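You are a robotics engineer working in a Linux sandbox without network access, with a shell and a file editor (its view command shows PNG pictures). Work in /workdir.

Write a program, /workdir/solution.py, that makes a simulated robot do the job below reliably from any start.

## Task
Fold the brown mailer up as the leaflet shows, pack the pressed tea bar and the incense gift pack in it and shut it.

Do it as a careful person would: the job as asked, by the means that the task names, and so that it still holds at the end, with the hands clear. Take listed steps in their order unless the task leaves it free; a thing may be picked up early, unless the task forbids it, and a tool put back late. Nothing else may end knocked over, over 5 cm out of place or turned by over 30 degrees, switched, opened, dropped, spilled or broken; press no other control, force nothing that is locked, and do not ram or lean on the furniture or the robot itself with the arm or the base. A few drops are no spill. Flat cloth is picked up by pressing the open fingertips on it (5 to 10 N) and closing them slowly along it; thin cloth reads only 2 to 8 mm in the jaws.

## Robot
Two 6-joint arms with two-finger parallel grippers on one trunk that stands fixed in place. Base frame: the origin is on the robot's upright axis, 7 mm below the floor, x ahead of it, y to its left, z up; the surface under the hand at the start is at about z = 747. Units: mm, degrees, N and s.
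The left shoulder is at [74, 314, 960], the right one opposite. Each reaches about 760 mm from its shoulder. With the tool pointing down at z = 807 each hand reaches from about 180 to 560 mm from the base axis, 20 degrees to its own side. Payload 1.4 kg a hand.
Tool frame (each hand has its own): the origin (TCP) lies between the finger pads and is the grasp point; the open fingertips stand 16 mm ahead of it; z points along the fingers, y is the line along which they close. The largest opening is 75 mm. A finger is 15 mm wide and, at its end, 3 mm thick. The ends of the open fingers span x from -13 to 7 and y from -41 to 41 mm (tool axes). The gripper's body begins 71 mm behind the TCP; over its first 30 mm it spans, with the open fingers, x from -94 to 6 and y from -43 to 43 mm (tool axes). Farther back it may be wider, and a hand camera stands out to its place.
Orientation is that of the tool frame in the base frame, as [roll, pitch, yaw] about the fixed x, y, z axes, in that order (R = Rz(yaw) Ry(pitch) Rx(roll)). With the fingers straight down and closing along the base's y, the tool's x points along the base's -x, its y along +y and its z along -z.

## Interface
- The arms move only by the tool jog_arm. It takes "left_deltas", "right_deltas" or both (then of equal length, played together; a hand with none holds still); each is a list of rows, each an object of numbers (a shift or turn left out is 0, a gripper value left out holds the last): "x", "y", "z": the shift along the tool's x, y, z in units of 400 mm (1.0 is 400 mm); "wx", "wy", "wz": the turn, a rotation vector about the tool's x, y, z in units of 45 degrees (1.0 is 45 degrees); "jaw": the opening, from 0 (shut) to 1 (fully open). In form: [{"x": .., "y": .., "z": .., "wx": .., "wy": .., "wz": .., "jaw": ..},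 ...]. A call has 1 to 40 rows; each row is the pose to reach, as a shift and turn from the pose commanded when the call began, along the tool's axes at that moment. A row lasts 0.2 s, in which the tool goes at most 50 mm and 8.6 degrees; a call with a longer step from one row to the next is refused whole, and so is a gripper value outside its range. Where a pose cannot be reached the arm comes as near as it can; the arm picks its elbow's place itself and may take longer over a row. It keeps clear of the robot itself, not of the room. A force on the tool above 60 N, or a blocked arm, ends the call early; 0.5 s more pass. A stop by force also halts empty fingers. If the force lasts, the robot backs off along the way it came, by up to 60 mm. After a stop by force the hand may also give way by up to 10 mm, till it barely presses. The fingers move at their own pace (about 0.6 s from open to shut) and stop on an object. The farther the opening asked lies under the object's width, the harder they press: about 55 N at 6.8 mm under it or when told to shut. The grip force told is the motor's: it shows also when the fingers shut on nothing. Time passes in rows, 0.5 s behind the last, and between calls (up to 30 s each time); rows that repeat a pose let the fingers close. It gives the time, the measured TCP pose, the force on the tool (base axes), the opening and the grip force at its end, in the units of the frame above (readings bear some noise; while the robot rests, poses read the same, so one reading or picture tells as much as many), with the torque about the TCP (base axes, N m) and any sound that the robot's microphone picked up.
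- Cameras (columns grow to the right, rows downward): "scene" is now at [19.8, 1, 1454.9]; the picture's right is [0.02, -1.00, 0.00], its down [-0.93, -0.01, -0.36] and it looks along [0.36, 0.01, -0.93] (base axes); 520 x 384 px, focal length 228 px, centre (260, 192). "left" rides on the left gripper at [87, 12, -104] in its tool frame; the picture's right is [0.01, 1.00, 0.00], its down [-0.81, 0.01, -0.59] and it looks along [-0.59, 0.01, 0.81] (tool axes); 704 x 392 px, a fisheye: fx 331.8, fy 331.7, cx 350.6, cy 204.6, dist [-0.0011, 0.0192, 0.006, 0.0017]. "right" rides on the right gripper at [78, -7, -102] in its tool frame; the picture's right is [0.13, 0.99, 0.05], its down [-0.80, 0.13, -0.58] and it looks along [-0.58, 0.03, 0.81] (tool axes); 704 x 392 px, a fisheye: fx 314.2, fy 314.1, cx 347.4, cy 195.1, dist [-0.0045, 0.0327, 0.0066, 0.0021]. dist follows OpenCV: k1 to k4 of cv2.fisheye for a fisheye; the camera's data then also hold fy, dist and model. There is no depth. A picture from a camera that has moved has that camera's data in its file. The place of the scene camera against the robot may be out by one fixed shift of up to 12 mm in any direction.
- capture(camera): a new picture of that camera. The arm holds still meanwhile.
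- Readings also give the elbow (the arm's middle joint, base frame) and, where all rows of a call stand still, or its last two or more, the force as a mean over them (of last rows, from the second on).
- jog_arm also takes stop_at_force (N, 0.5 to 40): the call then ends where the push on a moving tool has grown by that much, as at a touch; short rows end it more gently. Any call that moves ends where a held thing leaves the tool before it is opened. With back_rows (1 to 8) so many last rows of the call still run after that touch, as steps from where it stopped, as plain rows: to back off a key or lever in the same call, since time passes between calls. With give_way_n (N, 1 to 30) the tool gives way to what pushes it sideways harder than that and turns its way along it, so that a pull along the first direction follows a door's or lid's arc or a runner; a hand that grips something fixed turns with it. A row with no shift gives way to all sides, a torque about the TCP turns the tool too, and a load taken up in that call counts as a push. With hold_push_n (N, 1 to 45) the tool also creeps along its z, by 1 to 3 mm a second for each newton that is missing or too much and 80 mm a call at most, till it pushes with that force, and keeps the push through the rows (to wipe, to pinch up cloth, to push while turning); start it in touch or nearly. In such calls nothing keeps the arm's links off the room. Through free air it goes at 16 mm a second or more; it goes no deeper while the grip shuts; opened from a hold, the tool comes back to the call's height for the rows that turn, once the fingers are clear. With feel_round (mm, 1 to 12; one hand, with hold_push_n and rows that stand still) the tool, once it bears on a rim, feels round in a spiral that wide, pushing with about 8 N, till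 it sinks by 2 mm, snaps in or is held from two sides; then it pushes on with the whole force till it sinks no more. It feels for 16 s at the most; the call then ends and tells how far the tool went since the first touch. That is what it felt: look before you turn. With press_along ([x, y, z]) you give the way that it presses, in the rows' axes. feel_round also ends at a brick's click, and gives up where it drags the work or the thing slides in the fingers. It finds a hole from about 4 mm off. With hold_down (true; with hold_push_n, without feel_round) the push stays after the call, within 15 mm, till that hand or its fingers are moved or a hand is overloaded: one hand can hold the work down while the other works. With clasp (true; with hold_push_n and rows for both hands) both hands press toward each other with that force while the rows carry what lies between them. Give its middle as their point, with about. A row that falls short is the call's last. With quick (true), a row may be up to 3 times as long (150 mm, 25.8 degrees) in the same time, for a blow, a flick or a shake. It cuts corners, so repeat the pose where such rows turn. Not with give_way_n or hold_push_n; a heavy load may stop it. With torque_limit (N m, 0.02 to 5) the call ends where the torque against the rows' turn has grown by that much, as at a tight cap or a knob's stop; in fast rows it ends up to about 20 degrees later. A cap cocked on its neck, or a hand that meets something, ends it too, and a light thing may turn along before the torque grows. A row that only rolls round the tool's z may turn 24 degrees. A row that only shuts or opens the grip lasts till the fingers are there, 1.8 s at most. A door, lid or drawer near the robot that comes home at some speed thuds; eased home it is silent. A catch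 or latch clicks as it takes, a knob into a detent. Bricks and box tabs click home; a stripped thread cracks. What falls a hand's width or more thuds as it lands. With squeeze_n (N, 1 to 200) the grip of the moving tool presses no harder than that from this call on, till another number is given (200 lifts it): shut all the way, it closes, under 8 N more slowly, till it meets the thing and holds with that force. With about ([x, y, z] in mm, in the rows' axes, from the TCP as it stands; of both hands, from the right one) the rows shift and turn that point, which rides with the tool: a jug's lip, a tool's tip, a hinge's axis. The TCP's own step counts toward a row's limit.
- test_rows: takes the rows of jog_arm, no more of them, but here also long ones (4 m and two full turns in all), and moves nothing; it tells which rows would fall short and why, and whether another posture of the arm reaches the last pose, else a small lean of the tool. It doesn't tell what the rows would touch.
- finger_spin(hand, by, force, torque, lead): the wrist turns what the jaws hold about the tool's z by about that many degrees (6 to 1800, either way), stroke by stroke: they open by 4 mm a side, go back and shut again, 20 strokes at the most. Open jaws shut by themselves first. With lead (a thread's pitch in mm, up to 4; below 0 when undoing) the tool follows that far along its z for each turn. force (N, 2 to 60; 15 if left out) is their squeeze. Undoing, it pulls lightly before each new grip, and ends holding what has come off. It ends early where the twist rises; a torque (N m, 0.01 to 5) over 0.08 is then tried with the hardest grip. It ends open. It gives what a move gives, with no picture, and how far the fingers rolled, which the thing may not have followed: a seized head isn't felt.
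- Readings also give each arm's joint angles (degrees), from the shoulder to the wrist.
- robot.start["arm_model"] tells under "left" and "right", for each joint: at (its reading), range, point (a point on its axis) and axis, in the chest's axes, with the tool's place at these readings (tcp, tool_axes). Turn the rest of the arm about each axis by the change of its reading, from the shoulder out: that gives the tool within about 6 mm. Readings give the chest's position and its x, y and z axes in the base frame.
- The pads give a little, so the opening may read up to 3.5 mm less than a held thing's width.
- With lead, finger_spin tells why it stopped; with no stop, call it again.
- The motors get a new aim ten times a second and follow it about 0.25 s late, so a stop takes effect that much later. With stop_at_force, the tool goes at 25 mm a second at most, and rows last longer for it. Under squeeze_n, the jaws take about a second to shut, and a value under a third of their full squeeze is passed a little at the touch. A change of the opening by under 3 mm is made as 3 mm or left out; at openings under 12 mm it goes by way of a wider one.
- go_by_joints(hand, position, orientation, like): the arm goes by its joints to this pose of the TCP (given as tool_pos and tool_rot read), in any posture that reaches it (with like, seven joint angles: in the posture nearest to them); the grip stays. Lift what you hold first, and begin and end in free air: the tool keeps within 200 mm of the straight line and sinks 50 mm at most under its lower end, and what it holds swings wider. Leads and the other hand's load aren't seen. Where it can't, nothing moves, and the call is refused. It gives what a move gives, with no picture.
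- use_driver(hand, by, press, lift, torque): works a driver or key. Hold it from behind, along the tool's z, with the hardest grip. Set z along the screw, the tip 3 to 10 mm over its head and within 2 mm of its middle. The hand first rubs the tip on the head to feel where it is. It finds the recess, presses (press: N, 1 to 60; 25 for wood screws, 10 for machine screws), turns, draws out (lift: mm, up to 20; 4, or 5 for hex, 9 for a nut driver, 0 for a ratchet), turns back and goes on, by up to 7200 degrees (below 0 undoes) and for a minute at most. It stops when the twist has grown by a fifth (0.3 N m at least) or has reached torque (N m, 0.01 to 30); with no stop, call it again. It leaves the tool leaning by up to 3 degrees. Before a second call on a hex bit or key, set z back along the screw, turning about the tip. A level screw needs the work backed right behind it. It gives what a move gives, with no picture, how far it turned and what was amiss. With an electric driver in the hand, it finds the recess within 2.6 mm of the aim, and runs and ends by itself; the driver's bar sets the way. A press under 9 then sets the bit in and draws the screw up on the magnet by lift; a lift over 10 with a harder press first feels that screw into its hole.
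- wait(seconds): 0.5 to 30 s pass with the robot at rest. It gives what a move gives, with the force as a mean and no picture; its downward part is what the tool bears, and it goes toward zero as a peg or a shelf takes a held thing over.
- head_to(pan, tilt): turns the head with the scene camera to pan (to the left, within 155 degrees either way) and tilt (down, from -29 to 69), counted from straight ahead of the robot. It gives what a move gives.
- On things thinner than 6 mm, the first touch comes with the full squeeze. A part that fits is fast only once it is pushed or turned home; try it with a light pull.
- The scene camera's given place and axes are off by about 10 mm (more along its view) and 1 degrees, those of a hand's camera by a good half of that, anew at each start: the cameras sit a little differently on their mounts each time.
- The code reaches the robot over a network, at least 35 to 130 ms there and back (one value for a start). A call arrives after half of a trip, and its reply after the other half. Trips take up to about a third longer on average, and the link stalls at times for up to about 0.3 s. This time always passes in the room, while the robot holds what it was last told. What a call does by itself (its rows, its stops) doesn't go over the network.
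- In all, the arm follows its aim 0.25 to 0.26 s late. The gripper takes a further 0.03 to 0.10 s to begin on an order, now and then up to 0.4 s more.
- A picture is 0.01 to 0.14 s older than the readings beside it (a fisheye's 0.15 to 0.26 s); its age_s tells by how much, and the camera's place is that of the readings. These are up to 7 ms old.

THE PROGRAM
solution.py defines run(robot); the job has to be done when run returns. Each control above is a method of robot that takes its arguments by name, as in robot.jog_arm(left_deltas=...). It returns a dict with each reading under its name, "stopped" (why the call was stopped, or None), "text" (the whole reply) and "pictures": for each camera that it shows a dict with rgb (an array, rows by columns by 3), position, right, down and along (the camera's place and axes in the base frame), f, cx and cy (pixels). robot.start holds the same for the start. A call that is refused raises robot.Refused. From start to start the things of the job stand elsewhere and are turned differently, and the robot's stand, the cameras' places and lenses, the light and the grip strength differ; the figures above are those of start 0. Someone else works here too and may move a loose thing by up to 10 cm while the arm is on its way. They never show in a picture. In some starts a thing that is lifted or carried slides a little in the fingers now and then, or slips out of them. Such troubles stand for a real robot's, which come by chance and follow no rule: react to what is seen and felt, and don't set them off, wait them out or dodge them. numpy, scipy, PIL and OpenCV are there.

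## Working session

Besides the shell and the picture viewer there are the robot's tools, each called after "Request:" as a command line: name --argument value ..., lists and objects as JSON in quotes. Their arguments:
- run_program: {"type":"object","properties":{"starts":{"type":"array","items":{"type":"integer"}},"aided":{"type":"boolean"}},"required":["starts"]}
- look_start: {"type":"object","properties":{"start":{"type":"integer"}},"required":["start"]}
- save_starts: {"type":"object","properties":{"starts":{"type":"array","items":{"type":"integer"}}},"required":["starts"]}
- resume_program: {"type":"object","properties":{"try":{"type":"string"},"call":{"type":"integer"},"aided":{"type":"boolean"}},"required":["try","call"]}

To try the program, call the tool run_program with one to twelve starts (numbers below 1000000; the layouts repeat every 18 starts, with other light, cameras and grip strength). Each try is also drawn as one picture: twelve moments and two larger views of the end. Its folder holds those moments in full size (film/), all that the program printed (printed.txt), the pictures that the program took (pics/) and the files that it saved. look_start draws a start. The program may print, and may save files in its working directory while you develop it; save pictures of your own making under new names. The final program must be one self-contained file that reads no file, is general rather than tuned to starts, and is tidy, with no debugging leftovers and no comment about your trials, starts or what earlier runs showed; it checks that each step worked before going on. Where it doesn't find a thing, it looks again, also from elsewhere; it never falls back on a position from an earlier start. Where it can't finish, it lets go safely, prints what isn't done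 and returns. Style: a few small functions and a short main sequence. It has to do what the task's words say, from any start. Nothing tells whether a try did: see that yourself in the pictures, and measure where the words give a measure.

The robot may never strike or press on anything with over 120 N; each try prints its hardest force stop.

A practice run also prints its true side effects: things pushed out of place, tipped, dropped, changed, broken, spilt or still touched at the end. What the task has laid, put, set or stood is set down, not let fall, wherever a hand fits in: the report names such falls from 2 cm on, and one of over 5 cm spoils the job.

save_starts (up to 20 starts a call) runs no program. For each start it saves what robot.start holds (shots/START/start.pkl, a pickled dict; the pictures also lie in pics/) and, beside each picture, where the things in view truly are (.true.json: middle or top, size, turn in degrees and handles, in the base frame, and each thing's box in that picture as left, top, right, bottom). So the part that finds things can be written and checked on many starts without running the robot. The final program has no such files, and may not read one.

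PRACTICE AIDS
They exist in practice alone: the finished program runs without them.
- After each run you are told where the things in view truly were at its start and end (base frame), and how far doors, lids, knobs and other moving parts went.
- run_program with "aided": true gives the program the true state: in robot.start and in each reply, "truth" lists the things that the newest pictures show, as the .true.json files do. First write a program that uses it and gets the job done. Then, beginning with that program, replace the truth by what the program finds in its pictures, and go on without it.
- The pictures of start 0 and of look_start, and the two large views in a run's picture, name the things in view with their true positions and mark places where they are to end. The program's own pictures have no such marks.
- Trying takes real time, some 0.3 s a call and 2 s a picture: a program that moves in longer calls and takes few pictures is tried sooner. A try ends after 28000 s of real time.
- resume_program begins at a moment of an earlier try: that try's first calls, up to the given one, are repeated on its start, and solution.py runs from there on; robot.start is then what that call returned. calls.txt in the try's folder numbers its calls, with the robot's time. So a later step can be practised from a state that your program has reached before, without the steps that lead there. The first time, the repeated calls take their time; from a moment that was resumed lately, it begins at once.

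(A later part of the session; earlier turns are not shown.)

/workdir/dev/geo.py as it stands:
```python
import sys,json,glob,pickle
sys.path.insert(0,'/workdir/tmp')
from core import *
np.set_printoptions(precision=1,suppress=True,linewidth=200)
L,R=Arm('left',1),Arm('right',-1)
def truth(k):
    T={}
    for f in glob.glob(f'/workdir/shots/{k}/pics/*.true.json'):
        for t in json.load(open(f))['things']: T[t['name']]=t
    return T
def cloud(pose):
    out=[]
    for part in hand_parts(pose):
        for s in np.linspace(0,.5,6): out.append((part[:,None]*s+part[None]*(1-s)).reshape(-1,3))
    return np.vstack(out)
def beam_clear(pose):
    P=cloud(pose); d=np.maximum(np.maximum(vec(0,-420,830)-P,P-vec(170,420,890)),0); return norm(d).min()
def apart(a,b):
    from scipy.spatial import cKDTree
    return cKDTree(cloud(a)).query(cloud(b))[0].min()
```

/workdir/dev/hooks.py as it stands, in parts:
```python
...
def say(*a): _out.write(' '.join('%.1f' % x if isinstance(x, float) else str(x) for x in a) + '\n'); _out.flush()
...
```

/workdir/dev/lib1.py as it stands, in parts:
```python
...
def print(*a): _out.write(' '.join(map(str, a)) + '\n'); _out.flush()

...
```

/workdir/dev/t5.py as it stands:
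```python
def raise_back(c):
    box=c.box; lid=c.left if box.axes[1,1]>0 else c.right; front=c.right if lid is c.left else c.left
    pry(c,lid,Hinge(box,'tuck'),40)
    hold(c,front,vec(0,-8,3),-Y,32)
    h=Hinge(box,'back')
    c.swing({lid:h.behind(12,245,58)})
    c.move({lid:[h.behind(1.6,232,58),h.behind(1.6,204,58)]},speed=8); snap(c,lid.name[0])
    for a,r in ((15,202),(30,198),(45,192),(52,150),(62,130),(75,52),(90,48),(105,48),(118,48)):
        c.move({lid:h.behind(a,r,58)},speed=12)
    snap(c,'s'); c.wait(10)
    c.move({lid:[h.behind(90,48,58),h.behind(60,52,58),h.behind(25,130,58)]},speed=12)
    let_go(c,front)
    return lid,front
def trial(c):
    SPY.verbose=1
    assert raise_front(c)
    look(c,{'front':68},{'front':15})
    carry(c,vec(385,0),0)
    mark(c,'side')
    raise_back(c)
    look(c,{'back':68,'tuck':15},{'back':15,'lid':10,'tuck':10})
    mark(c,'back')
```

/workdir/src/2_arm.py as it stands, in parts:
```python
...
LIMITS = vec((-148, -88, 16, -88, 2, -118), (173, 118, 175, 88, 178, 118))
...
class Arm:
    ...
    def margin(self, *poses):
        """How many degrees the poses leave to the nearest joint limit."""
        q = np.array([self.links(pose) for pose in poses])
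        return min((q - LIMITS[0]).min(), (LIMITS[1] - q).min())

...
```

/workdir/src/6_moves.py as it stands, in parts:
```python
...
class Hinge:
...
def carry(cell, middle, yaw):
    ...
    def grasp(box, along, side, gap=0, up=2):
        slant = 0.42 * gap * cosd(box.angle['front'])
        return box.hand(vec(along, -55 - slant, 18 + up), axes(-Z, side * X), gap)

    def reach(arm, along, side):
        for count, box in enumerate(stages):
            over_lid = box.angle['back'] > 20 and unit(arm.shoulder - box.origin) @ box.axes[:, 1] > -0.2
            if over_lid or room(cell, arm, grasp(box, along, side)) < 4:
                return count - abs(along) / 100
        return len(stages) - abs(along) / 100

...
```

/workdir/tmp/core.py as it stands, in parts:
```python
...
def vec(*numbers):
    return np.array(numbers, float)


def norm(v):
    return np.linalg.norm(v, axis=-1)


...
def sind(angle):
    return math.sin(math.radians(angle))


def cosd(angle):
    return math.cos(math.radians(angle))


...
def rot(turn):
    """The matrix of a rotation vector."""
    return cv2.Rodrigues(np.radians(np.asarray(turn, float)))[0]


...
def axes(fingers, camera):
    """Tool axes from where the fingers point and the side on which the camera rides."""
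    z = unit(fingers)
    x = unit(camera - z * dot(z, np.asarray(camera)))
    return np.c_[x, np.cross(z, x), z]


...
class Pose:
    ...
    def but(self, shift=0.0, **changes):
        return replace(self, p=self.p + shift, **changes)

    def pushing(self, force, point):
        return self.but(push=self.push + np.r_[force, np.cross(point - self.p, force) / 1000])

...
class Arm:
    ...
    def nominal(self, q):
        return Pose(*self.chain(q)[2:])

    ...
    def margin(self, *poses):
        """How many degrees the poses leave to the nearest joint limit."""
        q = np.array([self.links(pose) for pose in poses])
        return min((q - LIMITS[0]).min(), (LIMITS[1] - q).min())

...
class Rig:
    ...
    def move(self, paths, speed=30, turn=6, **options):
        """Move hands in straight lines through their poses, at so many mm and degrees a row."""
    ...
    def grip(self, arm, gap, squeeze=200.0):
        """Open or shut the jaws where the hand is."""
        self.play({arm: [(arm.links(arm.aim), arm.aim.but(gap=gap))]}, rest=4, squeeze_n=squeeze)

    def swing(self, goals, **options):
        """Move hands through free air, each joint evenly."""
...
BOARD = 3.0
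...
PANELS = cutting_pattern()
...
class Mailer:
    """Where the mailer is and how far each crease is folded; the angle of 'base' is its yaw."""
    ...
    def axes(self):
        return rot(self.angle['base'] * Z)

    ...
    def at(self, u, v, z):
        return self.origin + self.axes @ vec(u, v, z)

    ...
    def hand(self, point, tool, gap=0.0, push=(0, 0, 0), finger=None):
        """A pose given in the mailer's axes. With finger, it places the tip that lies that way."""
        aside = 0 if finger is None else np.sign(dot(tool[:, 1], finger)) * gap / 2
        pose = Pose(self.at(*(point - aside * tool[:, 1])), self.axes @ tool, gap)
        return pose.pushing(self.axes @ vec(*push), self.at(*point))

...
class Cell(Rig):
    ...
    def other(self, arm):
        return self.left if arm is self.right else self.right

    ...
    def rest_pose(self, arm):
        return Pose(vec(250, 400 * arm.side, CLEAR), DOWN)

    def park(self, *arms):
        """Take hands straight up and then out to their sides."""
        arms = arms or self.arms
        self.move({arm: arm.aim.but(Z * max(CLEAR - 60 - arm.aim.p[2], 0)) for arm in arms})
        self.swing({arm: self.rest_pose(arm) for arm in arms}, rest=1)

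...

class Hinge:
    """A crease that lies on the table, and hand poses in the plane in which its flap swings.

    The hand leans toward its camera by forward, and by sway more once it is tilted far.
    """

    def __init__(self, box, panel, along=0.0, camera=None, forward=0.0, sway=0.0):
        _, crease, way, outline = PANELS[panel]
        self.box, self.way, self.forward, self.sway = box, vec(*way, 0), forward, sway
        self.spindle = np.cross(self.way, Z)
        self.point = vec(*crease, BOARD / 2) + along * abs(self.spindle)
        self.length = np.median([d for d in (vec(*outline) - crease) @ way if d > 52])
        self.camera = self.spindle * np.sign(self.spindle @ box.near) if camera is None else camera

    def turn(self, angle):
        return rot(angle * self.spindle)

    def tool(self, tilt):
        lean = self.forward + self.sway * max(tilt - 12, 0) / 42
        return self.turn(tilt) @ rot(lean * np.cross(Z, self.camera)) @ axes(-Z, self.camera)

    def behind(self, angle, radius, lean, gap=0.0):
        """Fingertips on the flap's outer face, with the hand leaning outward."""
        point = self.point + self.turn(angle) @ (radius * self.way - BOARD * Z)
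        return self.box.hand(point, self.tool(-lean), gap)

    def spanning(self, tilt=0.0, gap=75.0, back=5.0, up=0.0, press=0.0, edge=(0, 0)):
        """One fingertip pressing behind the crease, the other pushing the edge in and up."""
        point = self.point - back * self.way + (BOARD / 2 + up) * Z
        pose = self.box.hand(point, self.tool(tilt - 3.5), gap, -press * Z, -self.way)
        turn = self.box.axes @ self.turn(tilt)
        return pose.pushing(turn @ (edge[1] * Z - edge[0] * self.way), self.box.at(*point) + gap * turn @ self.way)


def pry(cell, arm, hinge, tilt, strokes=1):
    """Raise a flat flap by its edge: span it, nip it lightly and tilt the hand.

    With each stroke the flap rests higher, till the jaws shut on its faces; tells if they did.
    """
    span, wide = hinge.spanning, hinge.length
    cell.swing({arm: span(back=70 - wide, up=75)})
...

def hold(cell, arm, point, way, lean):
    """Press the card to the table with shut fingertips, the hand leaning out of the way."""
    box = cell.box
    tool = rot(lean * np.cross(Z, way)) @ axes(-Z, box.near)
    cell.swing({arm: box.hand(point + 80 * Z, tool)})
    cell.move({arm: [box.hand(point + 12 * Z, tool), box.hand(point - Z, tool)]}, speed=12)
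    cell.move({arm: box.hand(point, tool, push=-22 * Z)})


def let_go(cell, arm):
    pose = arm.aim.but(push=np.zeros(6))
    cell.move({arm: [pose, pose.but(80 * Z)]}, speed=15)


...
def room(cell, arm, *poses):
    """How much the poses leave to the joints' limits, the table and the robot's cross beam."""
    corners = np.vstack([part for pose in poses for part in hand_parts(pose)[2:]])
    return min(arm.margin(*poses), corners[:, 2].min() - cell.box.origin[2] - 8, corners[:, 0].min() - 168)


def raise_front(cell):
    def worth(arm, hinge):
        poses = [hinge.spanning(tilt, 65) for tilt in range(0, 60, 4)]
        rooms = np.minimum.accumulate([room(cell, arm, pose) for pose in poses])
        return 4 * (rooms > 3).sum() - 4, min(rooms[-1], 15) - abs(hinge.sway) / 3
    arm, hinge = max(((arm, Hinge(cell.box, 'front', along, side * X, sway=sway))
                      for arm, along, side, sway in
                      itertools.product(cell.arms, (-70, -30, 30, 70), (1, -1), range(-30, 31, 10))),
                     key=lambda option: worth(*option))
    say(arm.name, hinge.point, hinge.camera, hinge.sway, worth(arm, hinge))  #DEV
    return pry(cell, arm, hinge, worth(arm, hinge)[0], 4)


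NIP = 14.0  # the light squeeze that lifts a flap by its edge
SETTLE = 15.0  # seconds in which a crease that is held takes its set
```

Request:
resume_program --try "016_start17" --call 39 --aided true

```text
start 17: the program ran to its end; ended at 243 s after 72 calls; force stops 0; side effects: none; picture: runs/025_start17/film.png
truly, at the start (base frame, mm): brown mailer middle [395.0, 37.0, 735.0], turned -88.0 degrees; pressed tea bar middle [402.0, 321.0, 743.0], turned -76.0 degrees; brown mailer inside top [399.0, 37.0, 736.0], turned -88.0 degrees; incense gift pack middle [464.0, -356.0, 742.0], turned -45.0 degrees; brown mailer right inner wall middle [402.0, -156.0, 735.0], turned to 0.0 degrees (shut 90.0, open 0.0); brown mailer left outer wall middle [391.0, 165.0, 735.0], turned to -0.0 degrees (shut 90.0, open 0.0); brown mailer right wall top middle [401.0, -124.0, 735.0], turned to 0.0 degrees (shut 90.0, open 0.0); brown mailer left wall top middle [390.0, 198.0, 735.0], turned to 0.0 degrees (shut 90.0, open 0.0); brown mailer left front ear middle [309.0, 153.0, 735.0], turned to -0.0 degrees (shut 90.0, open 0.0); brown mailer right outer wall middle [400.0, -91.0, 735.0], turned to -0.0 degrees (shut 90.0, open 0.0); brown mailer left inner wall middle [388.0, 230.0, 735.0], turned to 0.0 degrees (shut 90.0, open 0.0); brown mailer right front ear middle [317.0, -84.0, 735.0], turned to -0.0 degrees (shut 90.0, open 0.0); brown mailer left back ear middle [473.0, 158.0, 735.0], turned to 0.0 degrees (shut 90.0, open 0.0); brown mailer right back ear middle [482.0, -79.0, 735.0], turned to 0.0 degrees (shut 90.0, open 0.0); brown mailer front wall middle [312.0, 34.0, 735.0], turned to 0.0 degrees (shut 90.0, open 0.0); brown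 mailer back wall middle [479.0, 40.0, 735.0], turned to -0.0 degrees (shut 90.0, open 0.0)
truly, at the end (base frame, mm): brown mailer middle [378.0, 38.0, 735.0], turned -85.0 degrees; pressed tea bar middle [402.0, 321.0, 743.0], turned -76.0 degrees; brown mailer inside top [382.0, 39.0, 736.0], turned -85.0 degrees; incense gift pack middle [464.0, -356.0, 742.0], turned -45.0 degrees; brown mailer left inner wall middle [362.0, 231.0, 735.0], turned to -0.0 degrees (shut 90.0, open 0.0); brown mailer left wall top middle [364.0, 199.0, 735.0], turned to -0.0 degrees (shut 90.0, open 0.0); brown mailer left outer wall middle [367.0, 166.0, 735.0], turned to 0.1 degrees (shut 90.0, open 0.0); brown mailer right inner wall middle [394.0, -154.0, 735.0], turned to 0.0 degrees (shut 90.0, open 0.0); brown mailer left front ear middle [287.0, 150.0, 741.0], turned to 0.0 degrees (shut 90.0, open 0.0); brown mailer left back ear middle [450.0, 163.0, 735.0], turned to 0.0 degrees (shut 90.0, open 0.0); brown mailer right wall top middle [391.0, -122.0, 735.0], turned to 0.0 degrees (shut 90.0, open 0.0); brown mailer right front ear middle [306.0, -87.0, 741.0], turned to 0.0 degrees (shut 90.0, open 0.0); brown mailer right outer wall middle [388.0, -89.0, 735.0], turned to 0.1 degrees (shut 90.0, open 0.0); brown mailer left lid wing middle [534.0, 160.0, 735.0], turned to 0.0 degrees (shut 90.0, open 0.0); brown mailer right back ear middle [469.0, -73.0, 735.0], turned to 0.0 degrees (shut 90.0, open 0.0); brown mailer front wall middle [295.0, 31.0, 741.0], turned to 12.1 degrees (shut 90.0, open 0.0)
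truly, parts that move: brown mailer right inner wall turns from 90 (shut) to 0 (open) degrees: 0 at the start, 0 to 0 on the way, 0 at the end; brown mailer left outer wall turns from 90 (shut) to 0 (open) degrees: -0 at the start, -0 to 0.1 on the way, 0.1 at the end; brown mailer right wall top turns from 90 (shut) to 0 (open) degrees: 0 at the start, 0 to 0 on the way, 0 at the end; brown mailer left wall top turns from 90 (shut) to 0 (open) degrees: 0 at the start, 0 to 0 on the way, -0 at the end; brown mailer left front ear turns from 90 (shut) to 0 (open) degrees: -0 at the start, -0 to -0 on the way, 0 at the end; brown mailer right outer wall turns from 90 (shut) to 0 (open) degrees: -0 at the start, -0 to 0.1 on the way, 0.1 at the end; brown mailer left inner wall turns from 90 (shut) to 0 (open) degrees: 0 at the start, 0 to 0 on the way, -0 at the end; brown mailer right front ear turns from 90 (shut) to 0 (open) degrees: -0 at the start, -0 to -0 on the way, 0 at the end
```

```bash
cd /workdir && ./o 75
```

```text
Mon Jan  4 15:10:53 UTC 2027
/workdir/runs/025_start17
left [-30.  -54.    1.5] [-1. -0. -0.] 30 (np.int64(56), np.float64(-1.662557297844998))
41 l[-25.3 -77.2  77. ] F[-1  0  1] g74.9/0 | M(395, 37, 735, -88, 0)
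42 l[-32.5 -81.6   3.3] F[-1 -2  8] g74.9/0 | 
43 l[-32.2 -84.4  -0.9] F[ 1 -1 26] g67.9/5 | M(394, 37, 735, -88, 0)
44 l[-35.7 -83.3   0.2] F[ 0 -1 25] g66.7/10 | M(393, 37, 735, -88, 0)
45 l[-37.5 -61.5  11.4] F[ 1 -1 14] g0.0/19 | F=14 M(394, 38, 735, -88, 0)
46 l[-35.9 -59.5   7.2] F[ 0 -1 14] g0.0/19 | 
47 l[-35.4 -61.6   3.5] F[ 2  2 19] g0.0/20 | F=12
48 l[-36.2 -55.4   5.8] F[2 1 0] g0.0/20 | 
49 l[-34.1 -56.5   5.3] F[0 1 0] g0.0/20 | 
50 l[-30.7 -54.3   4.5] F[-1 -3  3] g0.0/20 | 
51 | 
52 l[-28.8 -57.6   6.1] F[2 1 0] g0.0/20 | 
53 l[-32.6 -54.6  87.6] F[1 0 0] g49.9/0 | M(378, 38, 735, -85, 0)
  fit 661 origin [370.   36.9 730.7] err [-8.  -1.1] -0.0 | yaw=-85 F=104 Rfe=2 | true F=12
  pics 0
58 r[303.  -56.5 168.4] F[ 0  0 -2] g74.9/0 | 
59 r[ 426.2 -158.3  229.9] F[-1 -1 -1] g74.9/0 | 
60 l[-25.2 -86.6  82.5] F[-3 -2  0] g70.1/0 | 
61 l[-28.  -52.5  17.9] F[-1 -2  1] g0.0/39 | 
62 l[-25.  -80.9  83.5] F[ 0  0 -1] g59.5/0 | 
  fit 801 origin [370.   37.  730.7] err [-8. -1.] -0.1 | yaw=-85 F=13 | true F=12
  pics 3
67 r[302.7 -56.8 167.3] F[ 0  0 -1] g74.9/0 | 
68 r[ 426.2 -156.2  230.1] F[ 0  1 -1] g74.9/0 | 
69 l[-25.1 -86.6  83.3] F[-3 -1  0] g70.1/0 | 
70 l[-27.7 -52.1  17.5] F[-1 -2  0] g0.0/45 | 
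71 l[-24.8 -81.2  83.6] F[0 0 0] g60.2/0 | 
  fit 799 origin [369.9  37.  730.7] err [-8.1 -1. ] -0.1 | yaw=-85 F=13 | true F=12
  pics 6
76 r[302.9 -57.3 168.5] F[ 1  0 -2] g74.9/0 | 
77 r[ 426.3 -157.6  230.4] F[-1  1  0] g74.9/0 | 
78 l[-23.7 -85.5  81.8] F[-2 -1  1] g70.1/0 | 
79 l[-27.8 -53.3  18.1] F[-1 -1  0] g0.0/41 | 
80 l[-25.1 -81.6  84.2] F[-1  0 -1] g59.5/0 | 
  fit 799 origin [369.9  37.  730.7] err [-8.1 -1. ] -0.0 | yaw=-85 F=13 | true F=12
  pics 9
85 r[303.6 -57.7 169.3] F[ 0  1 -1] g74.9/0 | 
86 r[ 426.7 -155.8  231.5] F[-1  2 -1] g74.9/0 | 
87 l[-22.8 -85.5  82.9] F[0 0 0] g69.8/0 | 
88 l[-27.9 -53.8  17.6] F[-1 -1  1] g0.0/42 | 
89 l[-24.3 -80.8  82.5] F[ 2  1 -1] g60.2/0 | 
  fit 804 origin [369.9  37.  730.7] err [-8.1 -1. ] -0.1 | yaw=-85 F=13 | true F=12
  pics 12
94 r[302.8 -57.3 168.3] F[ 0  0 -1] g74.9/0 | 
95 r[ 425.7 -157.1  229.8] F[-1  0 -1] g74.9/0 | 
96 l[-25.1 -85.4  83.1] F[-1 -2 -1] g69.6/0 | 
97 l[-27.2 -53.2  17.7] F[-1 -1  0] g0.0/44 | 
98 l[-24.5 -80.9  83. ] F[-1 -1 -1] g60.0/0 | 
  fit 802 origin [370.   37.1 730.7] err [-8.  -0.9] -0.0 | yaw=-85 F=13 | true F=12
  pics 15
103 r[301.8 -56.7 168.9] F[ 0  0 -1] g74.9/0 | 
104 r[ 427.4 -157.5  229.4] F[1 0 0] g74.9/0 | 
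105 l[-24.1 -84.9  83.1] F[0 0 0] g70.1/0 | 
106 l[-28.1 -53.   17.9] F[-1 -1  1] g0.0/42 | 
107 l[-24.6 -80.7  84.5] F[-1  0 -2] g60.2/0 | 
  fit 801 origin [369.9  37.  730.7] err [-8.1 -1. ] -0.1 | yaw=-85 F=13 | true F=12
  pics 18
Traceback (most recent call last):
  File "solution.py", line 1010, in run
    trial(c)
    ~~~~~^^^
  File "solution.py", line 1044, in trial
    carry(c,vec(385,0),0)
    ~~~~~^^^^^^^^^^^^^^^^
  File "solution.py", line 919, in carry
    raise Trouble('the mailer cannot be brought to the work place')
<run_path>.Trouble: the mailer cannot be brought to the work place

END 111 | true F=12
```

```bash
cd /workdir && python3 - <<'EOF'
p='/workdir/src/6_moves.py'; s=open(p).read()
a=s.index('class Hinge'); b=s.index('def hold')
s=s[:a]+'''class Hinge:
    """A crease that lies on the table, and hand poses in the plane in which its flap swings."""

    def __init__(self, box, panel, along=0.0, camera=None, forward=0.0):
        _, crease, way, outline = PANELS[panel]
        self.box, self.way = box, vec(*way, 0)
        self.spindle = np.cross(self.way, Z)
        self.point = vec(*crease, BOARD / 2) + along * abs(self.spindle)
        self.length = np.median([d for d in (vec(*outline) - crease) @ way if d > 52])
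        camera = self.spindle * np.sign(self.spindle @ box.near) if camera is None else camera
        self.upright = rot(forward * np.cross(Z, camera)) @ axes(-Z, camera)

    def turn(self, angle):
        return rot(angle * self.spindle)

    def tip(self, out, up, lean, gap=0.0, inward=0.0):
        """The outer fingertip so far out from the crease, with the hand leaning outward."""
        return self.box.hand(self.point + out * self.way + up * Z, self.turn(-lean) @ self.upright,
                             gap, -inward * self.way, self.way)

    def behind(self, angle, radius, lean):
        """Shut fingertips on the flap's outer face."""
        return self.tip(radius * cosd(angle) + BOARD * sind(angle), radius * sind(angle) - BOARD * cosd(angle), lean)

    def spanning(self, tilt=0.0, gap=75.0, back=5.0, up=0.0, press=0.0, edge=(0, 0)):
        """One fingertip pressing behind the crease, the other pushing the edge in and up."""
        point = self.point - back * self.way + (BOARD / 2 + up) * Z
        pose = self.box.hand(point, self.turn(tilt - 3.5) @ self.upright, gap, -press * Z, -self.way)
        turn = self.box.axes @ self.turn(tilt)
        return pose.pushing(turn @ (edge[1] * Z - edge[0] * self.way), self.box.at(*point) + gap * turn @ self.way)


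def pry(cell, arm, hinge, tilt=32):
    """Bend a flat flap up a little: span it, nip it lightly by its edge and tilt the hand, twice."""
    span, wide = hinge.spanning, hinge.length
    cell.swing({arm: span(back=70 - wide, up=75)})
    cell.move({arm: [span(back=70 - wide, up=up) for up in (15, -1)]}, speed=10)
    for _ in range(2):
        cell.move({arm: [span(back=70 - wide, press=26, edge=(0, -4)),
                         span(gap=wide + 8, back=7, press=28, edge=(4, -4))]}, speed=2)
        cell.grip(arm, 0, NIP)
        for stage in ((7, 32, (5, 1)), (15, 32, (5, 2)), (tilt, 32, (0, 3))), ((tilt / 2, 28, (0, 0)),):
            if arm.read.gap > wide - 12:
                cell.move({arm: [span(angle, wide + 6, press=press, edge=edge).but(gap=0)
                                 for angle, press, edge in stage]}, turn=4, rest=15)
        cell.grip(arm, arm.read.gap + 5)
        cell.move({arm: [arm.aim.but(push=np.zeros(6)), span(back=70 - wide, up=5)]}, speed=6)
    cell.move({arm: span(back=70 - wide, up=75)})


'''+s[b:]
a=s.index('def raise_front'); b=s.index('NIP = ')
s=s[:a]+'''def raise_front(cell):
    box = cell.box

    def worth(arm, hinge):
        own_side = box.axes[1] @ (hinge.point + 30 * hinge.way) * arm.side
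        return min(room(cell, arm, hinge.spanning(gap=40), hinge.spanning(28)), 8) + own_side / 20
    arm, hinge = max(((arm, Hinge(box, 'front', along, side * X)) for arm, along, side in
                      itertools.product(cell.arms, (-65, -35, 35, 65), (1, -1))), key=lambda option: worth(*option))
    say(arm.name, hinge.point, hinge.upright[:, 0], worth(arm, hinge))  #DEV
    pry(cell, arm, hinge, 28 + min(arm.margin(hinge.spanning(28)) / 2, 5))
    aside = -arm.side * box.axes[1]
    hold(cell, cell.other(arm), (aside * 60).clip(-vec(45, 15, 0), vec(45, 20, 0)) + BOARD * Z, aside, 45)
    cell.move({arm: [hinge.tip(68, 30, 5, 75), hinge.tip(66, 0, 5, 75)]}, speed=10)
    for stage in ((56, 0, 8, 70, 7), (50, 15, 8, 45, 7), (32, 26, 8, 35, 4), (3, 35, 8, 35, 3), (-14, 34, 8, 35, 3)):
        cell.move({arm: hinge.tip(*stage)}, speed=5)
    cell.wait(SETTLE)
    cell.move({arm: [hinge.tip(40, 35, 8, 60), hinge.tip(40, 90, 8, 60)]}, speed=10)
    let_go(cell, cell.other(arm))


'''+s[b:]
open(p,'w').write(s)
p='/workdir/dev/t5.py'; s=open(p).read()
s=s.replace("assert raise_front(c)","raise_front(c); assert SPY.A['front']>45")
open(p,'w').write(s)
EOF
./mk t5 016 cal
cat > tmp/r1.py <<'EOF'
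import sys; sys.path.insert(0,'dev')
from geo import *
import core,types
core.say=print
class Dry(Cell):
    def __init__(s,box):
        s.left,s.right=s.arms=(L,R); s.box=box; s.log=[]
        for a in s.arms: a.aim=a.read=s.rest_pose(a)
    def play(s,tracks,**k):
        for row in zip(*tracks.values()):
            P={a:a.aim for a in s.arms}
            for a,(q,aim) in zip(tracks,row): a.aim=aim; P[a]=a.nominal(q).but(gap=aim.gap)
            s.log.append((min(a.margin(a.aim) for a in s.arms),min(beam_clear(P[a]) for a in tracks),apart(*P.values()) if norm(P[L].p-P[R].p)<330 else 200))
    def wait(s,t): pass
if __name__=='__main__':
  for k in range(18):
    m=truth(k).get('brown mailer')
    c=Dry(Mailer(vec(*m['centre'])-1.5*Z,m['yaw'])); print(k,end=' '); raise_front(c); print('    ',np.min(c.log,0))
EOF
time python3 tmp/r1.py | paste - -
```

```text
resume 016_start17 39
0 right [ 65.  -54.    1.5] [1. 0. 0.] 11.322805116294862	     [13.4  0.7 46.9]
1 right [-65.  -54.    1.5] [-1.  0.  0.] 12.861488211058106	     [13.4 67.2 43.3]
2 right [ 65.  -54.    1.5] [1. 0. 0.] 4.42816401476625	     [11.  85.5  0.4]
3 left [-65.  -54.    1.5] [-1.  0.  0.] 12.49048561952201	     [-0.6  0.  52.6]
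4 right [-65.  -54.    1.5] [-1.  0.  0.] 11.963060471422855	     [ 1.1 30.9 36.6]
5 left [ 65.  -54.    1.5] [1. 0. 0.] 13.30644639258096	     [ 11.1 119.7  57.1]
6 left [ 65.  -54.    1.5] [1. 0. 0.] 12.440321619417837	     [-23.6 120.   41.6]
7 right [ 65.  -54.    1.5] [1. 0. 0.] 12.111497138796247	     [13.4 35.6 49.6]
8 left [-65.  -54.    1.5] [1. 0. 0.] 13.278866865414075	     [-1.7 37.5 53.8]
9 left [ 65.  -54.    1.5] [1. 0. 0.] 12.516709466166622	     [ 3.7 58.3 38.6]
10 left [-35.  -54.    1.5] [-1.  0.  0.] 7.480578271340077	     [ -1.8 106.4  27. ]
11 right [ 65.  -54.    1.5] [1. 0. 0.] 12.169533071915593	     [13.4 64.2 49.9]
12 right [-65.  -54.    1.5] [-1.  0.  0.] 13.02927451950289	     [13.4 71.1 42.5]
13 left [-65.  -54.    1.5] [1. 0. 0.] 11.929947543490783	     [  8.9 102.3  65.6]
14 right [-65.  -54.    1.5] [1. 0. 0.] 4.42816401476625	     [13.4 65.1  0.1]
15 right [ 65.  -54.    1.5] [1. 0. 0.] 11.394598073962566	     [13.4  0.  48.1]
16 right [ 65.  -54.    1.5] [1. 0. 0.] 11.394598073962566	     [  5.  106.4  48.1]
17 right [ 65.  -54.    1.5] [1. 0. 0.] 11.394598073962566	     [ 8.2 69.7 48.1]
real	0m13.194s
user	0m13.083s
sys	0m0.104s
```

Request:
resume_program --try "016_start17" --call 39 --aided true

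```text
start 17: the program ran to its end; ended at 188 s after 37 calls; force stops 0; side effects: gift mailer front is still touched; picture: runs/026_start17/film.png
truly, at the start (base frame, mm): brown mailer middle [395.0, 37.0, 735.0], turned -88.0 degrees; pressed tea bar middle [402.0, 321.0, 743.0], turned -76.0 degrees; brown mailer inside top [399.0, 37.0, 736.0], turned -88.0 degrees; incense gift pack middle [464.0, -356.0, 742.0], turned -45.0 degrees; brown mailer right inner wall middle [402.0, -156.0, 735.0], turned to 0.0 degrees (shut 90.0, open 0.0); brown mailer left outer wall middle [391.0, 165.0, 735.0], turned to -0.0 degrees (shut 90.0, open 0.0); brown mailer right wall top middle [401.0, -124.0, 735.0], turned to 0.0 degrees (shut 90.0, open 0.0); brown mailer left wall top middle [390.0, 198.0, 735.0], turned to 0.0 degrees (shut 90.0, open 0.0); brown mailer left front ear middle [309.0, 153.0, 735.0], turned to -0.0 degrees (shut 90.0, open 0.0); brown mailer right outer wall middle [400.0, -91.0, 735.0], turned to -0.0 degrees (shut 90.0, open 0.0); brown mailer left inner wall middle [388.0, 230.0, 735.0], turned to 0.0 degrees (shut 90.0, open 0.0); brown mailer right front ear middle [317.0, -84.0, 735.0], turned to -0.0 degrees (shut 90.0, open 0.0); brown mailer left back ear middle [473.0, 158.0, 735.0], turned to 0.0 degrees (shut 90.0, open 0.0); brown mailer right back ear middle [482.0, -79.0, 735.0], turned to 0.0 degrees (shut 90.0, open 0.0); brown mailer front wall middle [312.0, 34.0, 735.0], turned to 0.0 degrees (shut 90.0, open 0.0); brown mailer back wall middle [479.0, 40.0, 735.0], turned to -0.0 degrees (shut 90.0, open 0.0)
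truly, at the end (base frame, mm): brown mailer middle [393.0, -29.0, 735.0], turned -1.0 degrees; pressed tea bar middle [402.0, 321.0, 743.0], turned -76.0 degrees; brown mailer inside top [393.0, -25.0, 737.0], turned -1.0 degrees; incense gift pack middle [464.0, -356.0, 742.0], turned -45.0 degrees; brown mailer front wall middle [392.0, -85.0, 764.0], turned to 87.2 degrees (shut 90.0, open 0.0); brown mailer left front ear middle [274.0, -83.0, 763.0], turned to 0.0 degrees (shut 90.0, open 0.0); brown mailer left outer wall middle [265.0, -28.0, 735.0], turned to 0.2 degrees (shut 90.0, open 0.0); brown mailer right front ear middle [511.0, -86.0, 764.0], turned to 0.0 degrees (shut 90.0, open 0.0); brown mailer back wall middle [394.0, 54.0, 735.0], turned to 0.1 degrees (shut 90.0, open 0.0); brown mailer left wall top middle [232.0, -27.0, 735.0], turned to 0.0 degrees (shut 90.0, open 0.0); brown mailer right outer wall middle [521.0, -31.0, 735.0], turned to -0.0 degrees (shut 90.0, open 0.0); brown mailer left back ear middle [276.0, 54.0, 735.0], turned to 0.2 degrees (shut 90.0, open 0.0); brown mailer left inner wall middle [200.0, -27.0, 735.0], turned to 0.0 degrees (shut 90.0, open 0.0); brown mailer right wall top middle [554.0, -31.0, 735.0], turned to -0.0 degrees (shut 90.0, open 0.0); brown mailer right back ear middle [513.0, 51.0, 735.0], turned to 0.0 degrees (shut 90.0, open 0.0); brown mailer lid middle [395.0, 136.0, 735.0], turned to -0.0 degrees (shut 90.0, open 0.0)
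truly, parts that move: brown mailer right inner wall turns from 90 (shut) to 0 (open) degrees: 0 at the start, 0 to 0 on the way, -0 at the end; brown mailer left outer wall turns from 90 (shut) to 0 (open) degrees: -0 at the start, -0 to 0.2 on the way, 0.2 at the end; brown mailer right wall top turns from 90 (shut) to 0 (open) degrees: 0 at the start, 0 to 0 on the way, -0 at the end; brown mailer left wall top turns from 90 (shut) to 0 (open) degrees: 0 at the start, 0 to 0 on the way, 0 at the end; brown mailer left front ear turns from 90 (shut) to 0 (open) degrees: -0 at the start, -0 to -0 on the way, 0 at the end; brown mailer right outer wall turns from 90 (shut) to 0 (open) degrees: -0 at the start, -0 to 0.2 on the way, -0 at the end; brown mailer left inner wall turns from 90 (shut) to 0 (open) degrees: 0 at the start, 0 to 0 on the way, 0 at the end; brown mailer right front ear turns from 90 (shut) to 0 (open) degrees: -0 at the start, -0 to -0 on the way, 0 at the end
```

```bash
cd /workdir && ./o 85
```

```text
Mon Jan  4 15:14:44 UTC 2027
/workdir/runs/026_start17
right [ 65.  -54.    1.5] [1. 0. 0.] 11.4
41 r[ 60.7 -80.1  74.2] F[0 0 0] g74.9/0 | M(395, 37, 735, -88, 0)
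42 r[ 64.5 -82.1   3.3] F[ 0 -1  8] g74.9/0 | 
43 r[ 66.4 -85.8  -3. ] F[-1 -2 27] g68.4/6 | M(394, 37, 735, -88, 0)
44 r[ 69.5 -86.1  -2.3] F[ 0 -2 28] g67.2/10 | M(393, 37, 735, -88, 0)
45 r[ 72.9 -89.5  19.7] F[ 0 -4 28] g55.0/16 | F=33 M(394, 37, 735, -88, 0)
46 r[ 67.2 -93.2   8.3] F[-1  2 26] g55.0/15 | F=16
47 r[ 69.2 -92.3   8.3] F[-1  1 26] g59.5/0 | F=11
48 r[ 68.6 -77.    5.5] F[-3  3 -2] g74.9/0 | M(395, 37, 735, -88, 0)
49 r[ 69.  -87.9  -6.4] F[ 0  0 31] g68.4/6 | M(394, 36, 735, -88, 0)
50 r[ 72.8 -88.2  -5.6] F[ 0 -1 31] g65.8/10 | M(393, 36, 735, -88, 0)
51 r[ 74.6 -89.7  19.7] F[-2 -1 29] g54.0/15 | F=45
52 r[ 69.4 -94.    8.1] F[-1  2 25] g54.0/15 | F=28
53 r[ 70.  -92.    8.7] F[-1  1 25] g58.6/0 | F=18
54 r[ 69.3 -78.3   5.2] F[-2  2  0] g74.6/0 | M(394, 36, 735, -88, 0)
55 r[ 66.7 -78.7  75.4] F[-1  1 -2] g74.6/0 | 
56 l[-42.7   1.   83.2] F[ 0 -3  0] g0.0/42 | 
57 l[-43.2   1.5   4.5] F[-1 -2  2] g0.0/42 | 
58 l[-47.    1.6  -0.9] F[ 1  3 19] g0.0/42 | 
59 r[ 66.5 -84.    4.1] F[ 1 -2  6] g74.6/0 | 
60 r[ 64.  -59.6  10.7] F[-1 -3 -1] g70.3/2 | F=32 M(397, 37, 735, -87, 0)
61 r[ 66.  -61.1  20.1] F[-1 -1 -2] g45.6/1 | F=48 M(399, 38, 735, -86, 0)
62 r[ 68.2 -62.   28.3] F[ 1 -2 -3] g34.8/1 | F=54 M(400, 38, 735, -85, 0)
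63 r[ 65.7 -43.2  36.9] F[ 1 -6  0] g34.8/2 | F=76
64 r[ 65.5 -33.7  38. ] F[ 2 -6  1] g34.8/3 | F=86
65 | M(401, 38, 735, -85, 0)
66 r[ 65.7 -66.4  94.5] F[ 0  0 -1] g60.0/0 | F=50
67 l[-39.4  -0.2  88.6] F[ 1  0 -1] g0.0/42 | 
  fit 909 origin [392.3  36.6 730.7] err [-8.7 -1.4] -0.0 | yaw=-85 F=50 | true F=50
  pics 0
72 r[301.6 -78.7 167.3] F[ 0  0 -2] g74.9/0 | 
73 r[ 423.5 -179.3  229.6] F[ 0  0 -1] g74.9/0 | 
74 l[-22.7 -76.7  86. ] F[ 0 -1 -1] g69.8/0 | 
75 l[-25.9 -47.9  22.6] F[-1 -2  3] g2.2/58 | F=88 M(408, 36, 735, -85, 0)
76 l[120.3 -45.8  23.1] F[-5 -3  1] g2.2/58 | M(393, -29, 735, -1, 0)
Traceback (most recent call last):
  File "solution.py", line 999, in run
    trial(c)
    ~~~~~^^^
  File "solution.py", line 1033, in trial
    carry(c,vec(385,0),0)
    ~~~~~^^^^^^^^^^^^^^^^
  File "solution.py", line 899, in carry
    cell.move({arm: [grasp(box, *where, *end) for end in ((0, 0), (60, 0), (60, 65))]}, speed=10)
    ~~~~~~~~~^^^^^^^^^^^^^^^^^^^^^^^^^^^^^^^^^^^^^^^^^^^^^^^^^^^^^^^^^^^^^^^^^^^^^^^^^^^^^^^^^^^^
  File "solution.py", line 270, in move
    self.play(tracks, **options)
    ~~~~~~~~~^^^^^^^^^^^^^^^^^^^
  File "solution.py", line 238, in play
    goals[arm] = orders[arm][-1], arm.order(q, way, aim), (q, way, aim)
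                                  ~~~~~~~~~^^^^^^^^^^^^^
  File "solution.py", line 190, in order
    raise Trouble(f'the {self.name} hand cannot reach {aim.p.round()}')
<run_path>.Trouble: the left hand cannot reach [ 360. -113.  749.]

END 76 | true F=87
```

```bash
cd /workdir && python3 - <<'EOF'
p='/workdir/src/6_moves.py'; s=open(p).read()
a=s.index('def raise_front'); b=s.index('NIP = ')
s=s[:a]+'''def raise_front(cell):
    box = cell.box
    options = [(arm, Hinge(box, 'front', along, side * X))
               for arm, along, side in itertools.product(cell.arms, (-30, 30, -65, 65), (1, -1))]
    arm, hinge = max(options, key=lambda o: min(room(cell, o[0], o[1].spanning(gap=40), o[1].spanning(32)), 15))
    say('pry', arm.name, hinge.point, hinge.upright[:, 0])  #DEV
    pry(cell, arm, hinge, 30 + np.clip(arm.margin(hinge.spanning(32)), -6, 4))

    def holding(arm):
        aside = -arm.side * box.axes[1]
        return (aside * 60).clip(-vec(45, 10, 0), vec(45, 20, 0)) + BOARD * Z, aside, 45

    def worth(arm, hinge):
        apart = (hinge.point - holding(arm)[0]) @ box.axes[1] * arm.side
        return min(room(cell, arm, hinge.tip(60, 0, 5, 75), hinge.tip(-25, 34, 8, 35)), 8) + min(apart, 70) / 3
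    arm, hinge = max(options, key=lambda option: worth(*option))
    say('push', arm.name, hinge.point, hinge.upright[:, 0])  #DEV
    cell.park(cell.other(arm))
    cell.swing({arm: hinge.tip(66, 75, 4, 75)})
    hold(cell, cell.other(arm), *holding(arm))
    cell.move({arm: hinge.tip(66, 1, 4, 75)}, speed=10)
    cell.move({arm: [hinge.tip(*stage) for stage in
                     ((56, 1, 8, 70, 4), (50, 15, 8, 45, 5), (32, 28, 8, 35, 4), (3, 38, 8, 35, 5), (-14, 36, 8, 35, 6))]},
              speed=5)
    cell.wait(SETTLE)
    cell.move({arm: [hinge.tip(40, 35, 8, 60), hinge.tip(40, 90, 8, 60)]}, speed=10)
    let_go(cell, cell.other(arm))


'''+s[b:]
s=s.replace("room(cell, arm, grasp(box, along, side)) < 4","room(cell, arm, grasp(box, along, side, 60)) < 4")
open(p,'w').write(s)
p='/workdir/src/2_arm.py'; s=open(p).read()
s=s.replace('''        """How many degrees the poses leave to the nearest joint limit."""''','''        """How many degrees the poses leave to the nearest joint limit, or to a stretched elbow."""''')
s=s.replace("(LIMITS[1] - q).min())","(LIMITS[1] - q).min(), q[:, 2].min() - 35)")
open(p,'w').write(s)
EOF
./mk t5 016 cal;  python3 tmp/r1.py | paste - - -
```

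```text
resume 016_start17 39
0 pry left [-30.  -54.    1.5] [-1.  0.  0.]	push left [-30.  -54.    1.5] [-1.  0.  0.]	     [13.4  3.5 21.6]
1 pry right [-30.  -54.    1.5] [-1.  0.  0.]	push right [-30.  -54.    1.5] [-1.  0.  0.]	     [ 13.4 100.6  35.3]
2 pry right [ 30.  -54.    1.5] [1. 0. 0.]	push left [ 30.  -54.    1.5] [1. 0. 0.]	     [-54.3 101.1  35.3]
3 pry right [-30.  -54.    1.5] [1. 0. 0.]	push left [-65.  -54.    1.5] [-1.  0.  0.]	     [13.4  0.  53.8]
4 pry left [-30.  -54.    1.5] [-1.  0.  0.]	push right [-30.  -54.    1.5] [-1.  0.  0.]	     [ 5.3 65.8 36.7]
5 pry left [ 65.  -54.    1.5] [1. 0. 0.]	push left [ 65.  -54.    1.5] [1. 0. 0.]	     [  9.1 101.1  57.2]
6 pry right [-30.  -54.    1.5] [1. 0. 0.]	push right [-65.  -54.    1.5] [1. 0. 0.]	     [-32.2 101.1  32.7]
7 pry left [-30.  -54.    1.5] [-1.  0.  0.]	push left [-65.  -54.    1.5] [-1.  0.  0.]	     [13.4 23.4 37.6]
8 pry right [-30.  -54.    1.5] [1. 0. 0.]	push left [-30.  -54.    1.5] [1. 0. 0.]	     [13.4 12.5 36.4]
9 pry right [ 30.  -54.    1.5] [1. 0. 0.]	push left [ 30.  -54.    1.5] [1. 0. 0.]	     [-4.1 92.9 36.7]
10 pry right [ 30.  -54.    1.5] [1. 0. 0.]	push left [-30.  -54.    1.5] [1. 0. 0.]	     [ 6.9 64.6 32. ]
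11 pry left [-65.  -54.    1.5] [-1.  0.  0.]	push left [-65.  -54.    1.5] [-1.  0.  0.]	     [12.4 50.8 37. ]
12 pry right [-30.  -54.    1.5] [-1.  0.  0.]	push right [-30.  -54.    1.5] [-1.  0.  0.]	     [  6.7 101.1  34.5]
13 pry left [-65.  -54.    1.5] [1. 0. 0.]	push left [-30.  -54.    1.5] [1. 0. 0.]	     [  7.2 101.1  32.1]
14 pry right [-30.  -54.    1.5] [1. 0. 0.]	push left [ 65.  -54.    1.5] [1. 0. 0.]	     [12.6 15.3 41.3]
15 pry left [-30.  -54.    1.5] [-1.  0.  0.]	push left [-30.  -54.    1.5] [-1.  0.  0.]	     [13.4  0.  19.6]
16 pry right [ 65.  -54.    1.5] [-1.  0.  0.]	push right [ 30.  -54.    1.5] [1. 0. 0.]	     [ 6.  83.3 25. ]
17 pry left [-30.  -54.    1.5] [-1.  0.  0.]	push left [-30.  -54.    1.5] [-1.  0.  0.]	     [13.4 71.9 19.6]
```

Request:
resume_program --try "016_start17" --call 39 --aided true

```text
start 17: the program ran to its end; ended at 322 s after 91 calls; force stops 0; side effects: none; picture: runs/027_start17/film.png
truly, at the start (base frame, mm): brown mailer middle [395.0, 37.0, 735.0], turned -88.0 degrees; pressed tea bar middle [402.0, 321.0, 743.0], turned -76.0 degrees; brown mailer inside top [399.0, 37.0, 736.0], turned -88.0 degrees; incense gift pack middle [464.0, -356.0, 742.0], turned -45.0 degrees; brown mailer right inner wall middle [402.0, -156.0, 735.0], turned to 0.0 degrees (shut 90.0, open 0.0); brown mailer left outer wall middle [391.0, 165.0, 735.0], turned to -0.0 degrees (shut 90.0, open 0.0); brown mailer right wall top middle [401.0, -124.0, 735.0], turned to 0.0 degrees (shut 90.0, open 0.0); brown mailer left wall top middle [390.0, 198.0, 735.0], turned to 0.0 degrees (shut 90.0, open 0.0); brown mailer left front ear middle [309.0, 153.0, 735.0], turned to -0.0 degrees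 (shut 90.0, open 0.0); brown mailer right outer wall middle [400.0, -91.0, 735.0], turned to -0.0 degrees (shut 90.0, open 0.0); brown mailer left inner wall middle [388.0, 230.0, 735.0], turned to 0.0 degrees (shut 90.0, open 0.0); brown mailer right front ear middle [317.0, -84.0, 735.0], turned to -0.0 degrees (shut 90.0, open 0.0); brown mailer left back ear middle [473.0, 158.0, 735.0], turned to 0.0 degrees (shut 90.0, open 0.0); brown mailer right back ear middle [482.0, -79.0, 735.0], turned to 0.0 degrees (shut 90.0, open 0.0); brown mailer front wall middle [312.0, 34.0, 735.0], turned to 0.0 degrees (shut 90.0, open 0.0); brown mailer back wall middle [479.0, 40.0, 735.0], turned to -0.0 degrees (shut 90.0, open 0.0)
truly, at the end (base frame, mm): brown mailer middle [394.0, -34.0, 735.0], turned 0.0 degrees; pressed tea bar middle [401.0, 292.0, 743.0], turned -75.0 degrees; brown mailer inside top [394.0, -30.0, 736.0], turned 0.0 degrees; incense gift pack middle [464.0, -356.0, 742.0], turned -45.0 degrees; brown mailer tuck flap middle [394.0, 64.0, 913.0], turned to 29.7 degrees (shut 90.0, open 0.0); brown mailer front wall middle [394.0, -101.0, 761.0], turned to 63.9 degrees (shut 90.0, open 0.0); brown mailer lid middle [394.0, 61.0, 837.0], turned to 19.0 degrees (shut 90.0, open 0.0); brown mailer left front ear middle [275.0, -100.0, 760.0], turned to 0.0 degrees (shut 90.0, open 0.0); brown mailer left lid wing middle [286.0, 61.0, 837.0], turned to 0.5 degrees (shut 90.0, open 0.0); brown mailer right lid wing middle [503.0, 61.0, 837.0], turned to 0.1 degrees (shut 90.0, open 0.0); brown mailer right front ear middle [512.0, -101.0, 760.0], turned to 0.0 degrees (shut 90.0, open 0.0); brown mailer back wall middle [394.0, 35.0, 760.0], turned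 to 59.2 degrees (shut 90.0, open 0.0); brown mailer left back ear middle [276.0, 35.0, 759.0], turned to 0.6 degrees (shut 90.0, open 0.0); brown mailer left outer wall middle [266.0, -34.0, 735.0], turned to 0.1 degrees (shut 90.0, open 0.0); brown mailer left wall top middle [233.0, -34.0, 735.0], turned to -0.0 degrees (shut 90.0, open 0.0); brown mailer left inner wall middle [201.0, -33.0, 735.0], turned to -0.0 degrees (shut 90.0, open 0.0)
truly, parts that move: brown mailer right inner wall turns from 90 (shut) to 0 (open) degrees: 0 at the start, 0 to 0 on the way, -0 at the end; brown mailer left outer wall turns from 90 (shut) to 0 (open) degrees: -0 at the start, -0 to 0.7 on the way, 0.1 at the end; brown mailer right wall top turns from 90 (shut) to 0 (open) degrees: 0 at the start, 0 to 0 on the way, -0 at the end; brown mailer left wall top turns from 90 (shut) to 0 (open) degrees: 0 at the start, 0 to 0 on the way, -0 at the end; brown mailer left front ear turns from 90 (shut) to 0 (open) degrees: -0 at the start, -0 to -0 on the way, 0 at the end; brown mailer right outer wall turns from 90 (shut) to 0 (open) degrees: -0 at the start, -0 to 0.1 on the way, 0 at the end; brown mailer left inner wall turns from 90 (shut) to 0 (open) degrees: 0 at the start, 0 to 0 on the way, -0 at the end; brown mailer right front ear turns from 90 (shut) to 0 (open) degrees: -0 at the start, -0 to -0 on the way, 0 at the end
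```

```bash
cd /workdir && ./o 55
```

```text
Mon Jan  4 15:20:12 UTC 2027
/workdir/runs/027_start17
73 l[-23.5 -68.7  84.6] F[-2 -3  0] g70.1/0 | 
74 l[-27.2 -51.7  19. ] F[-2 -2  1] g1.9/58 | F=89 M(401, 35, 735, -89, 0)
75 l[117.  -56.   20.1] F[-4 -3  1] g1.9/58 | F=88 M(385, -35, 736, -15, 1)
76 l[-27.4 -64.6  77.5] F[ 2 -2 -1] g60.5/0 | F=67 M(386, -32, 735, -15, 0)
  fit 727 origin [378.7 -34.3 730.7] err [-7.3 -2.3] 0.2 | yaw=-15 F=69 | true F=67
  pics 3
81 l[-115.7  285.   168.7] F[ 0 -1 -1] g74.9/0 | 
82 l[-234.9  388.4  231.3] F[ 0  0 -1] g74.9/0 | 
83 r[-24.7 -67.   82.1] F[-2 -2  0] g69.6/0 | 
84 r[-24.5 -54.5  18.4] F[-1 -2  1] g1.9/58 | F=90 M(386, -34, 735, -15, 0)
85 r[  0.6 -65.7  19.8] F[-2 -3  1] g1.9/58 | F=88 B=1 M(394, -41, 736, -1, 1)
86 r[-25.6 -65.8  83.1] F[ 0  0 -2] g60.2/0 | F=67 M(395, -37, 735, -1, 0)
  fit 713 origin [387.6 -38.6 730.7] err [-7.4 -1.6] 0.8 | F=68 | true F=67
  pics 6
91 | 
MARK side 91 t 221.6 | true F=67
92 l[ -1.6 239.5  75. ] F[-3  1  0] g74.9/0 | 
93 l[ -3.  239.4   2.5] F[-1  0  5] g74.9/0 | 
94 l[ -5.6 244.3  -2.7] F[ 2 -1 27] g63.6/11 | B=-0 M(394, -35, 735, -1, 0)
95 l[-10.2 241.8  -2. ] F[ 2  0 28] g63.4/10 | 
96 l[ -8.3 245.1  21.7] F[ 1  2 28] g49.2/16 | Tk=40
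97 l[ -7.6 250.7   9.9] F[ 3 -2 26] g49.2/17 | Tk=21
98 l[ -7.6 248.7  10. ] F[ 2 -1 25] g53.5/0 | Tk=16
99 l[ -5.  235.6   6.2] F[ 3 -1  0] g74.9/0 | M(394, -37, 735, -1, 0)
100 l[ -6.5 241.5  -2.8] F[ 0  0 28] g62.6/6 | M(394, -33, 735, -1, 0)
101 l[-10.5 241.3  -2. ] F[ 0  1 29] g61.7/12 | 
102 l[ -8.8 245.7  21.3] F[-1  4 28] g47.5/15 | Tk=57
103 l[ -7.2 251.    9.8] F[ 1  0 24] g47.3/15 | Tk=38
104 l[ -7.5 248.3   9.4] F[ 2  0 24] g51.6/0 | Tk=28
105 l[ -4.9 236.2   5.3] F[ 3 -1 -2] g74.9/0 | M(394, -36, 735, -1, 0)
106 l[ -0.6 239.3  73.8] F[ 1  0 -1] g74.9/0 | 
107 r[-2.2 -6.6 82.8] F[-2  0  1] g0.0/39 | 
108 r[-1.  -7.4  3.2] F[-1  0  3] g0.0/39 | F=64 M(394, -34, 735, 0, 0)
109 r[ -3.1 -10.9  -1.8] F[ 1  1 21] g0.0/39 | 
110 l[  0.4 294.3  48.5] F[-1 -1  0] g0.0/44 | 
111 l[ -1.9 255.5  10.1] F[2 2 3] g0.0/44 | 
  pic 9 l
113 l[ -2.5 249.1  48.6] F[ 1  1 -1] g0.0/44 | Tk=29 Lid=5 B=6
114 l[ -2.3 229.3  93.9] F[ 2  2 -2] g0.0/44 | Tk=34 Lid=12 B=15
115 l[ -0.3 197.6 131.4] F[ 1  2 -1] g0.0/43 | Tk=39 Lid=14 B=28
116 l[  0.2 156.5 123. ] F[0 6 5] g0.0/44 | Tk=30 Lid=31 B=32
117 l[  0.1 123.1 114.3] F[0 1 0] g0.0/43 | Lid=46 B=34
118 l[ 2.3 78.6 55. ] F[-2  6  4] g0.0/44 | B=71 Lid=23
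119 l[ 2.7 59.9 58.1] F[-2  3  4] g0.0/43 | B=90
120 l[ 2.6 49.  48.7] F[-1  2  1] g0.0/44 | B=103
121 l[ 3.6 47.3 40.8] F[-1  7  3] g0.0/44 | B=106 Lid=19 Tk=33 the right forearm leant on something, up to 4 N
  pic 10 s
123 |  the right forearm leant on something, up to 4 N
124 l[  1.  175.1  53.6] F[-2 -1  1] g0.0/43 | B=59 Tk=30
125 r[-1.5 -3.5 86.5] F[ 0 -1 -1] g0.0/40 | 
  fit 523 origin [386.7 -35.3 730.7] err [-7.3 -1.3] 0.2 | F=66 B=62 Lid=15 Tk=25 | true F=64 B=59 Lid=19 Tk=30
  pics 11
130 | 
MARK back 130 t 321.6 | true F=64 B=59 Lid=19 Tk=30
END 130 | true F=64 B=59 Lid=19 Tk=30
```

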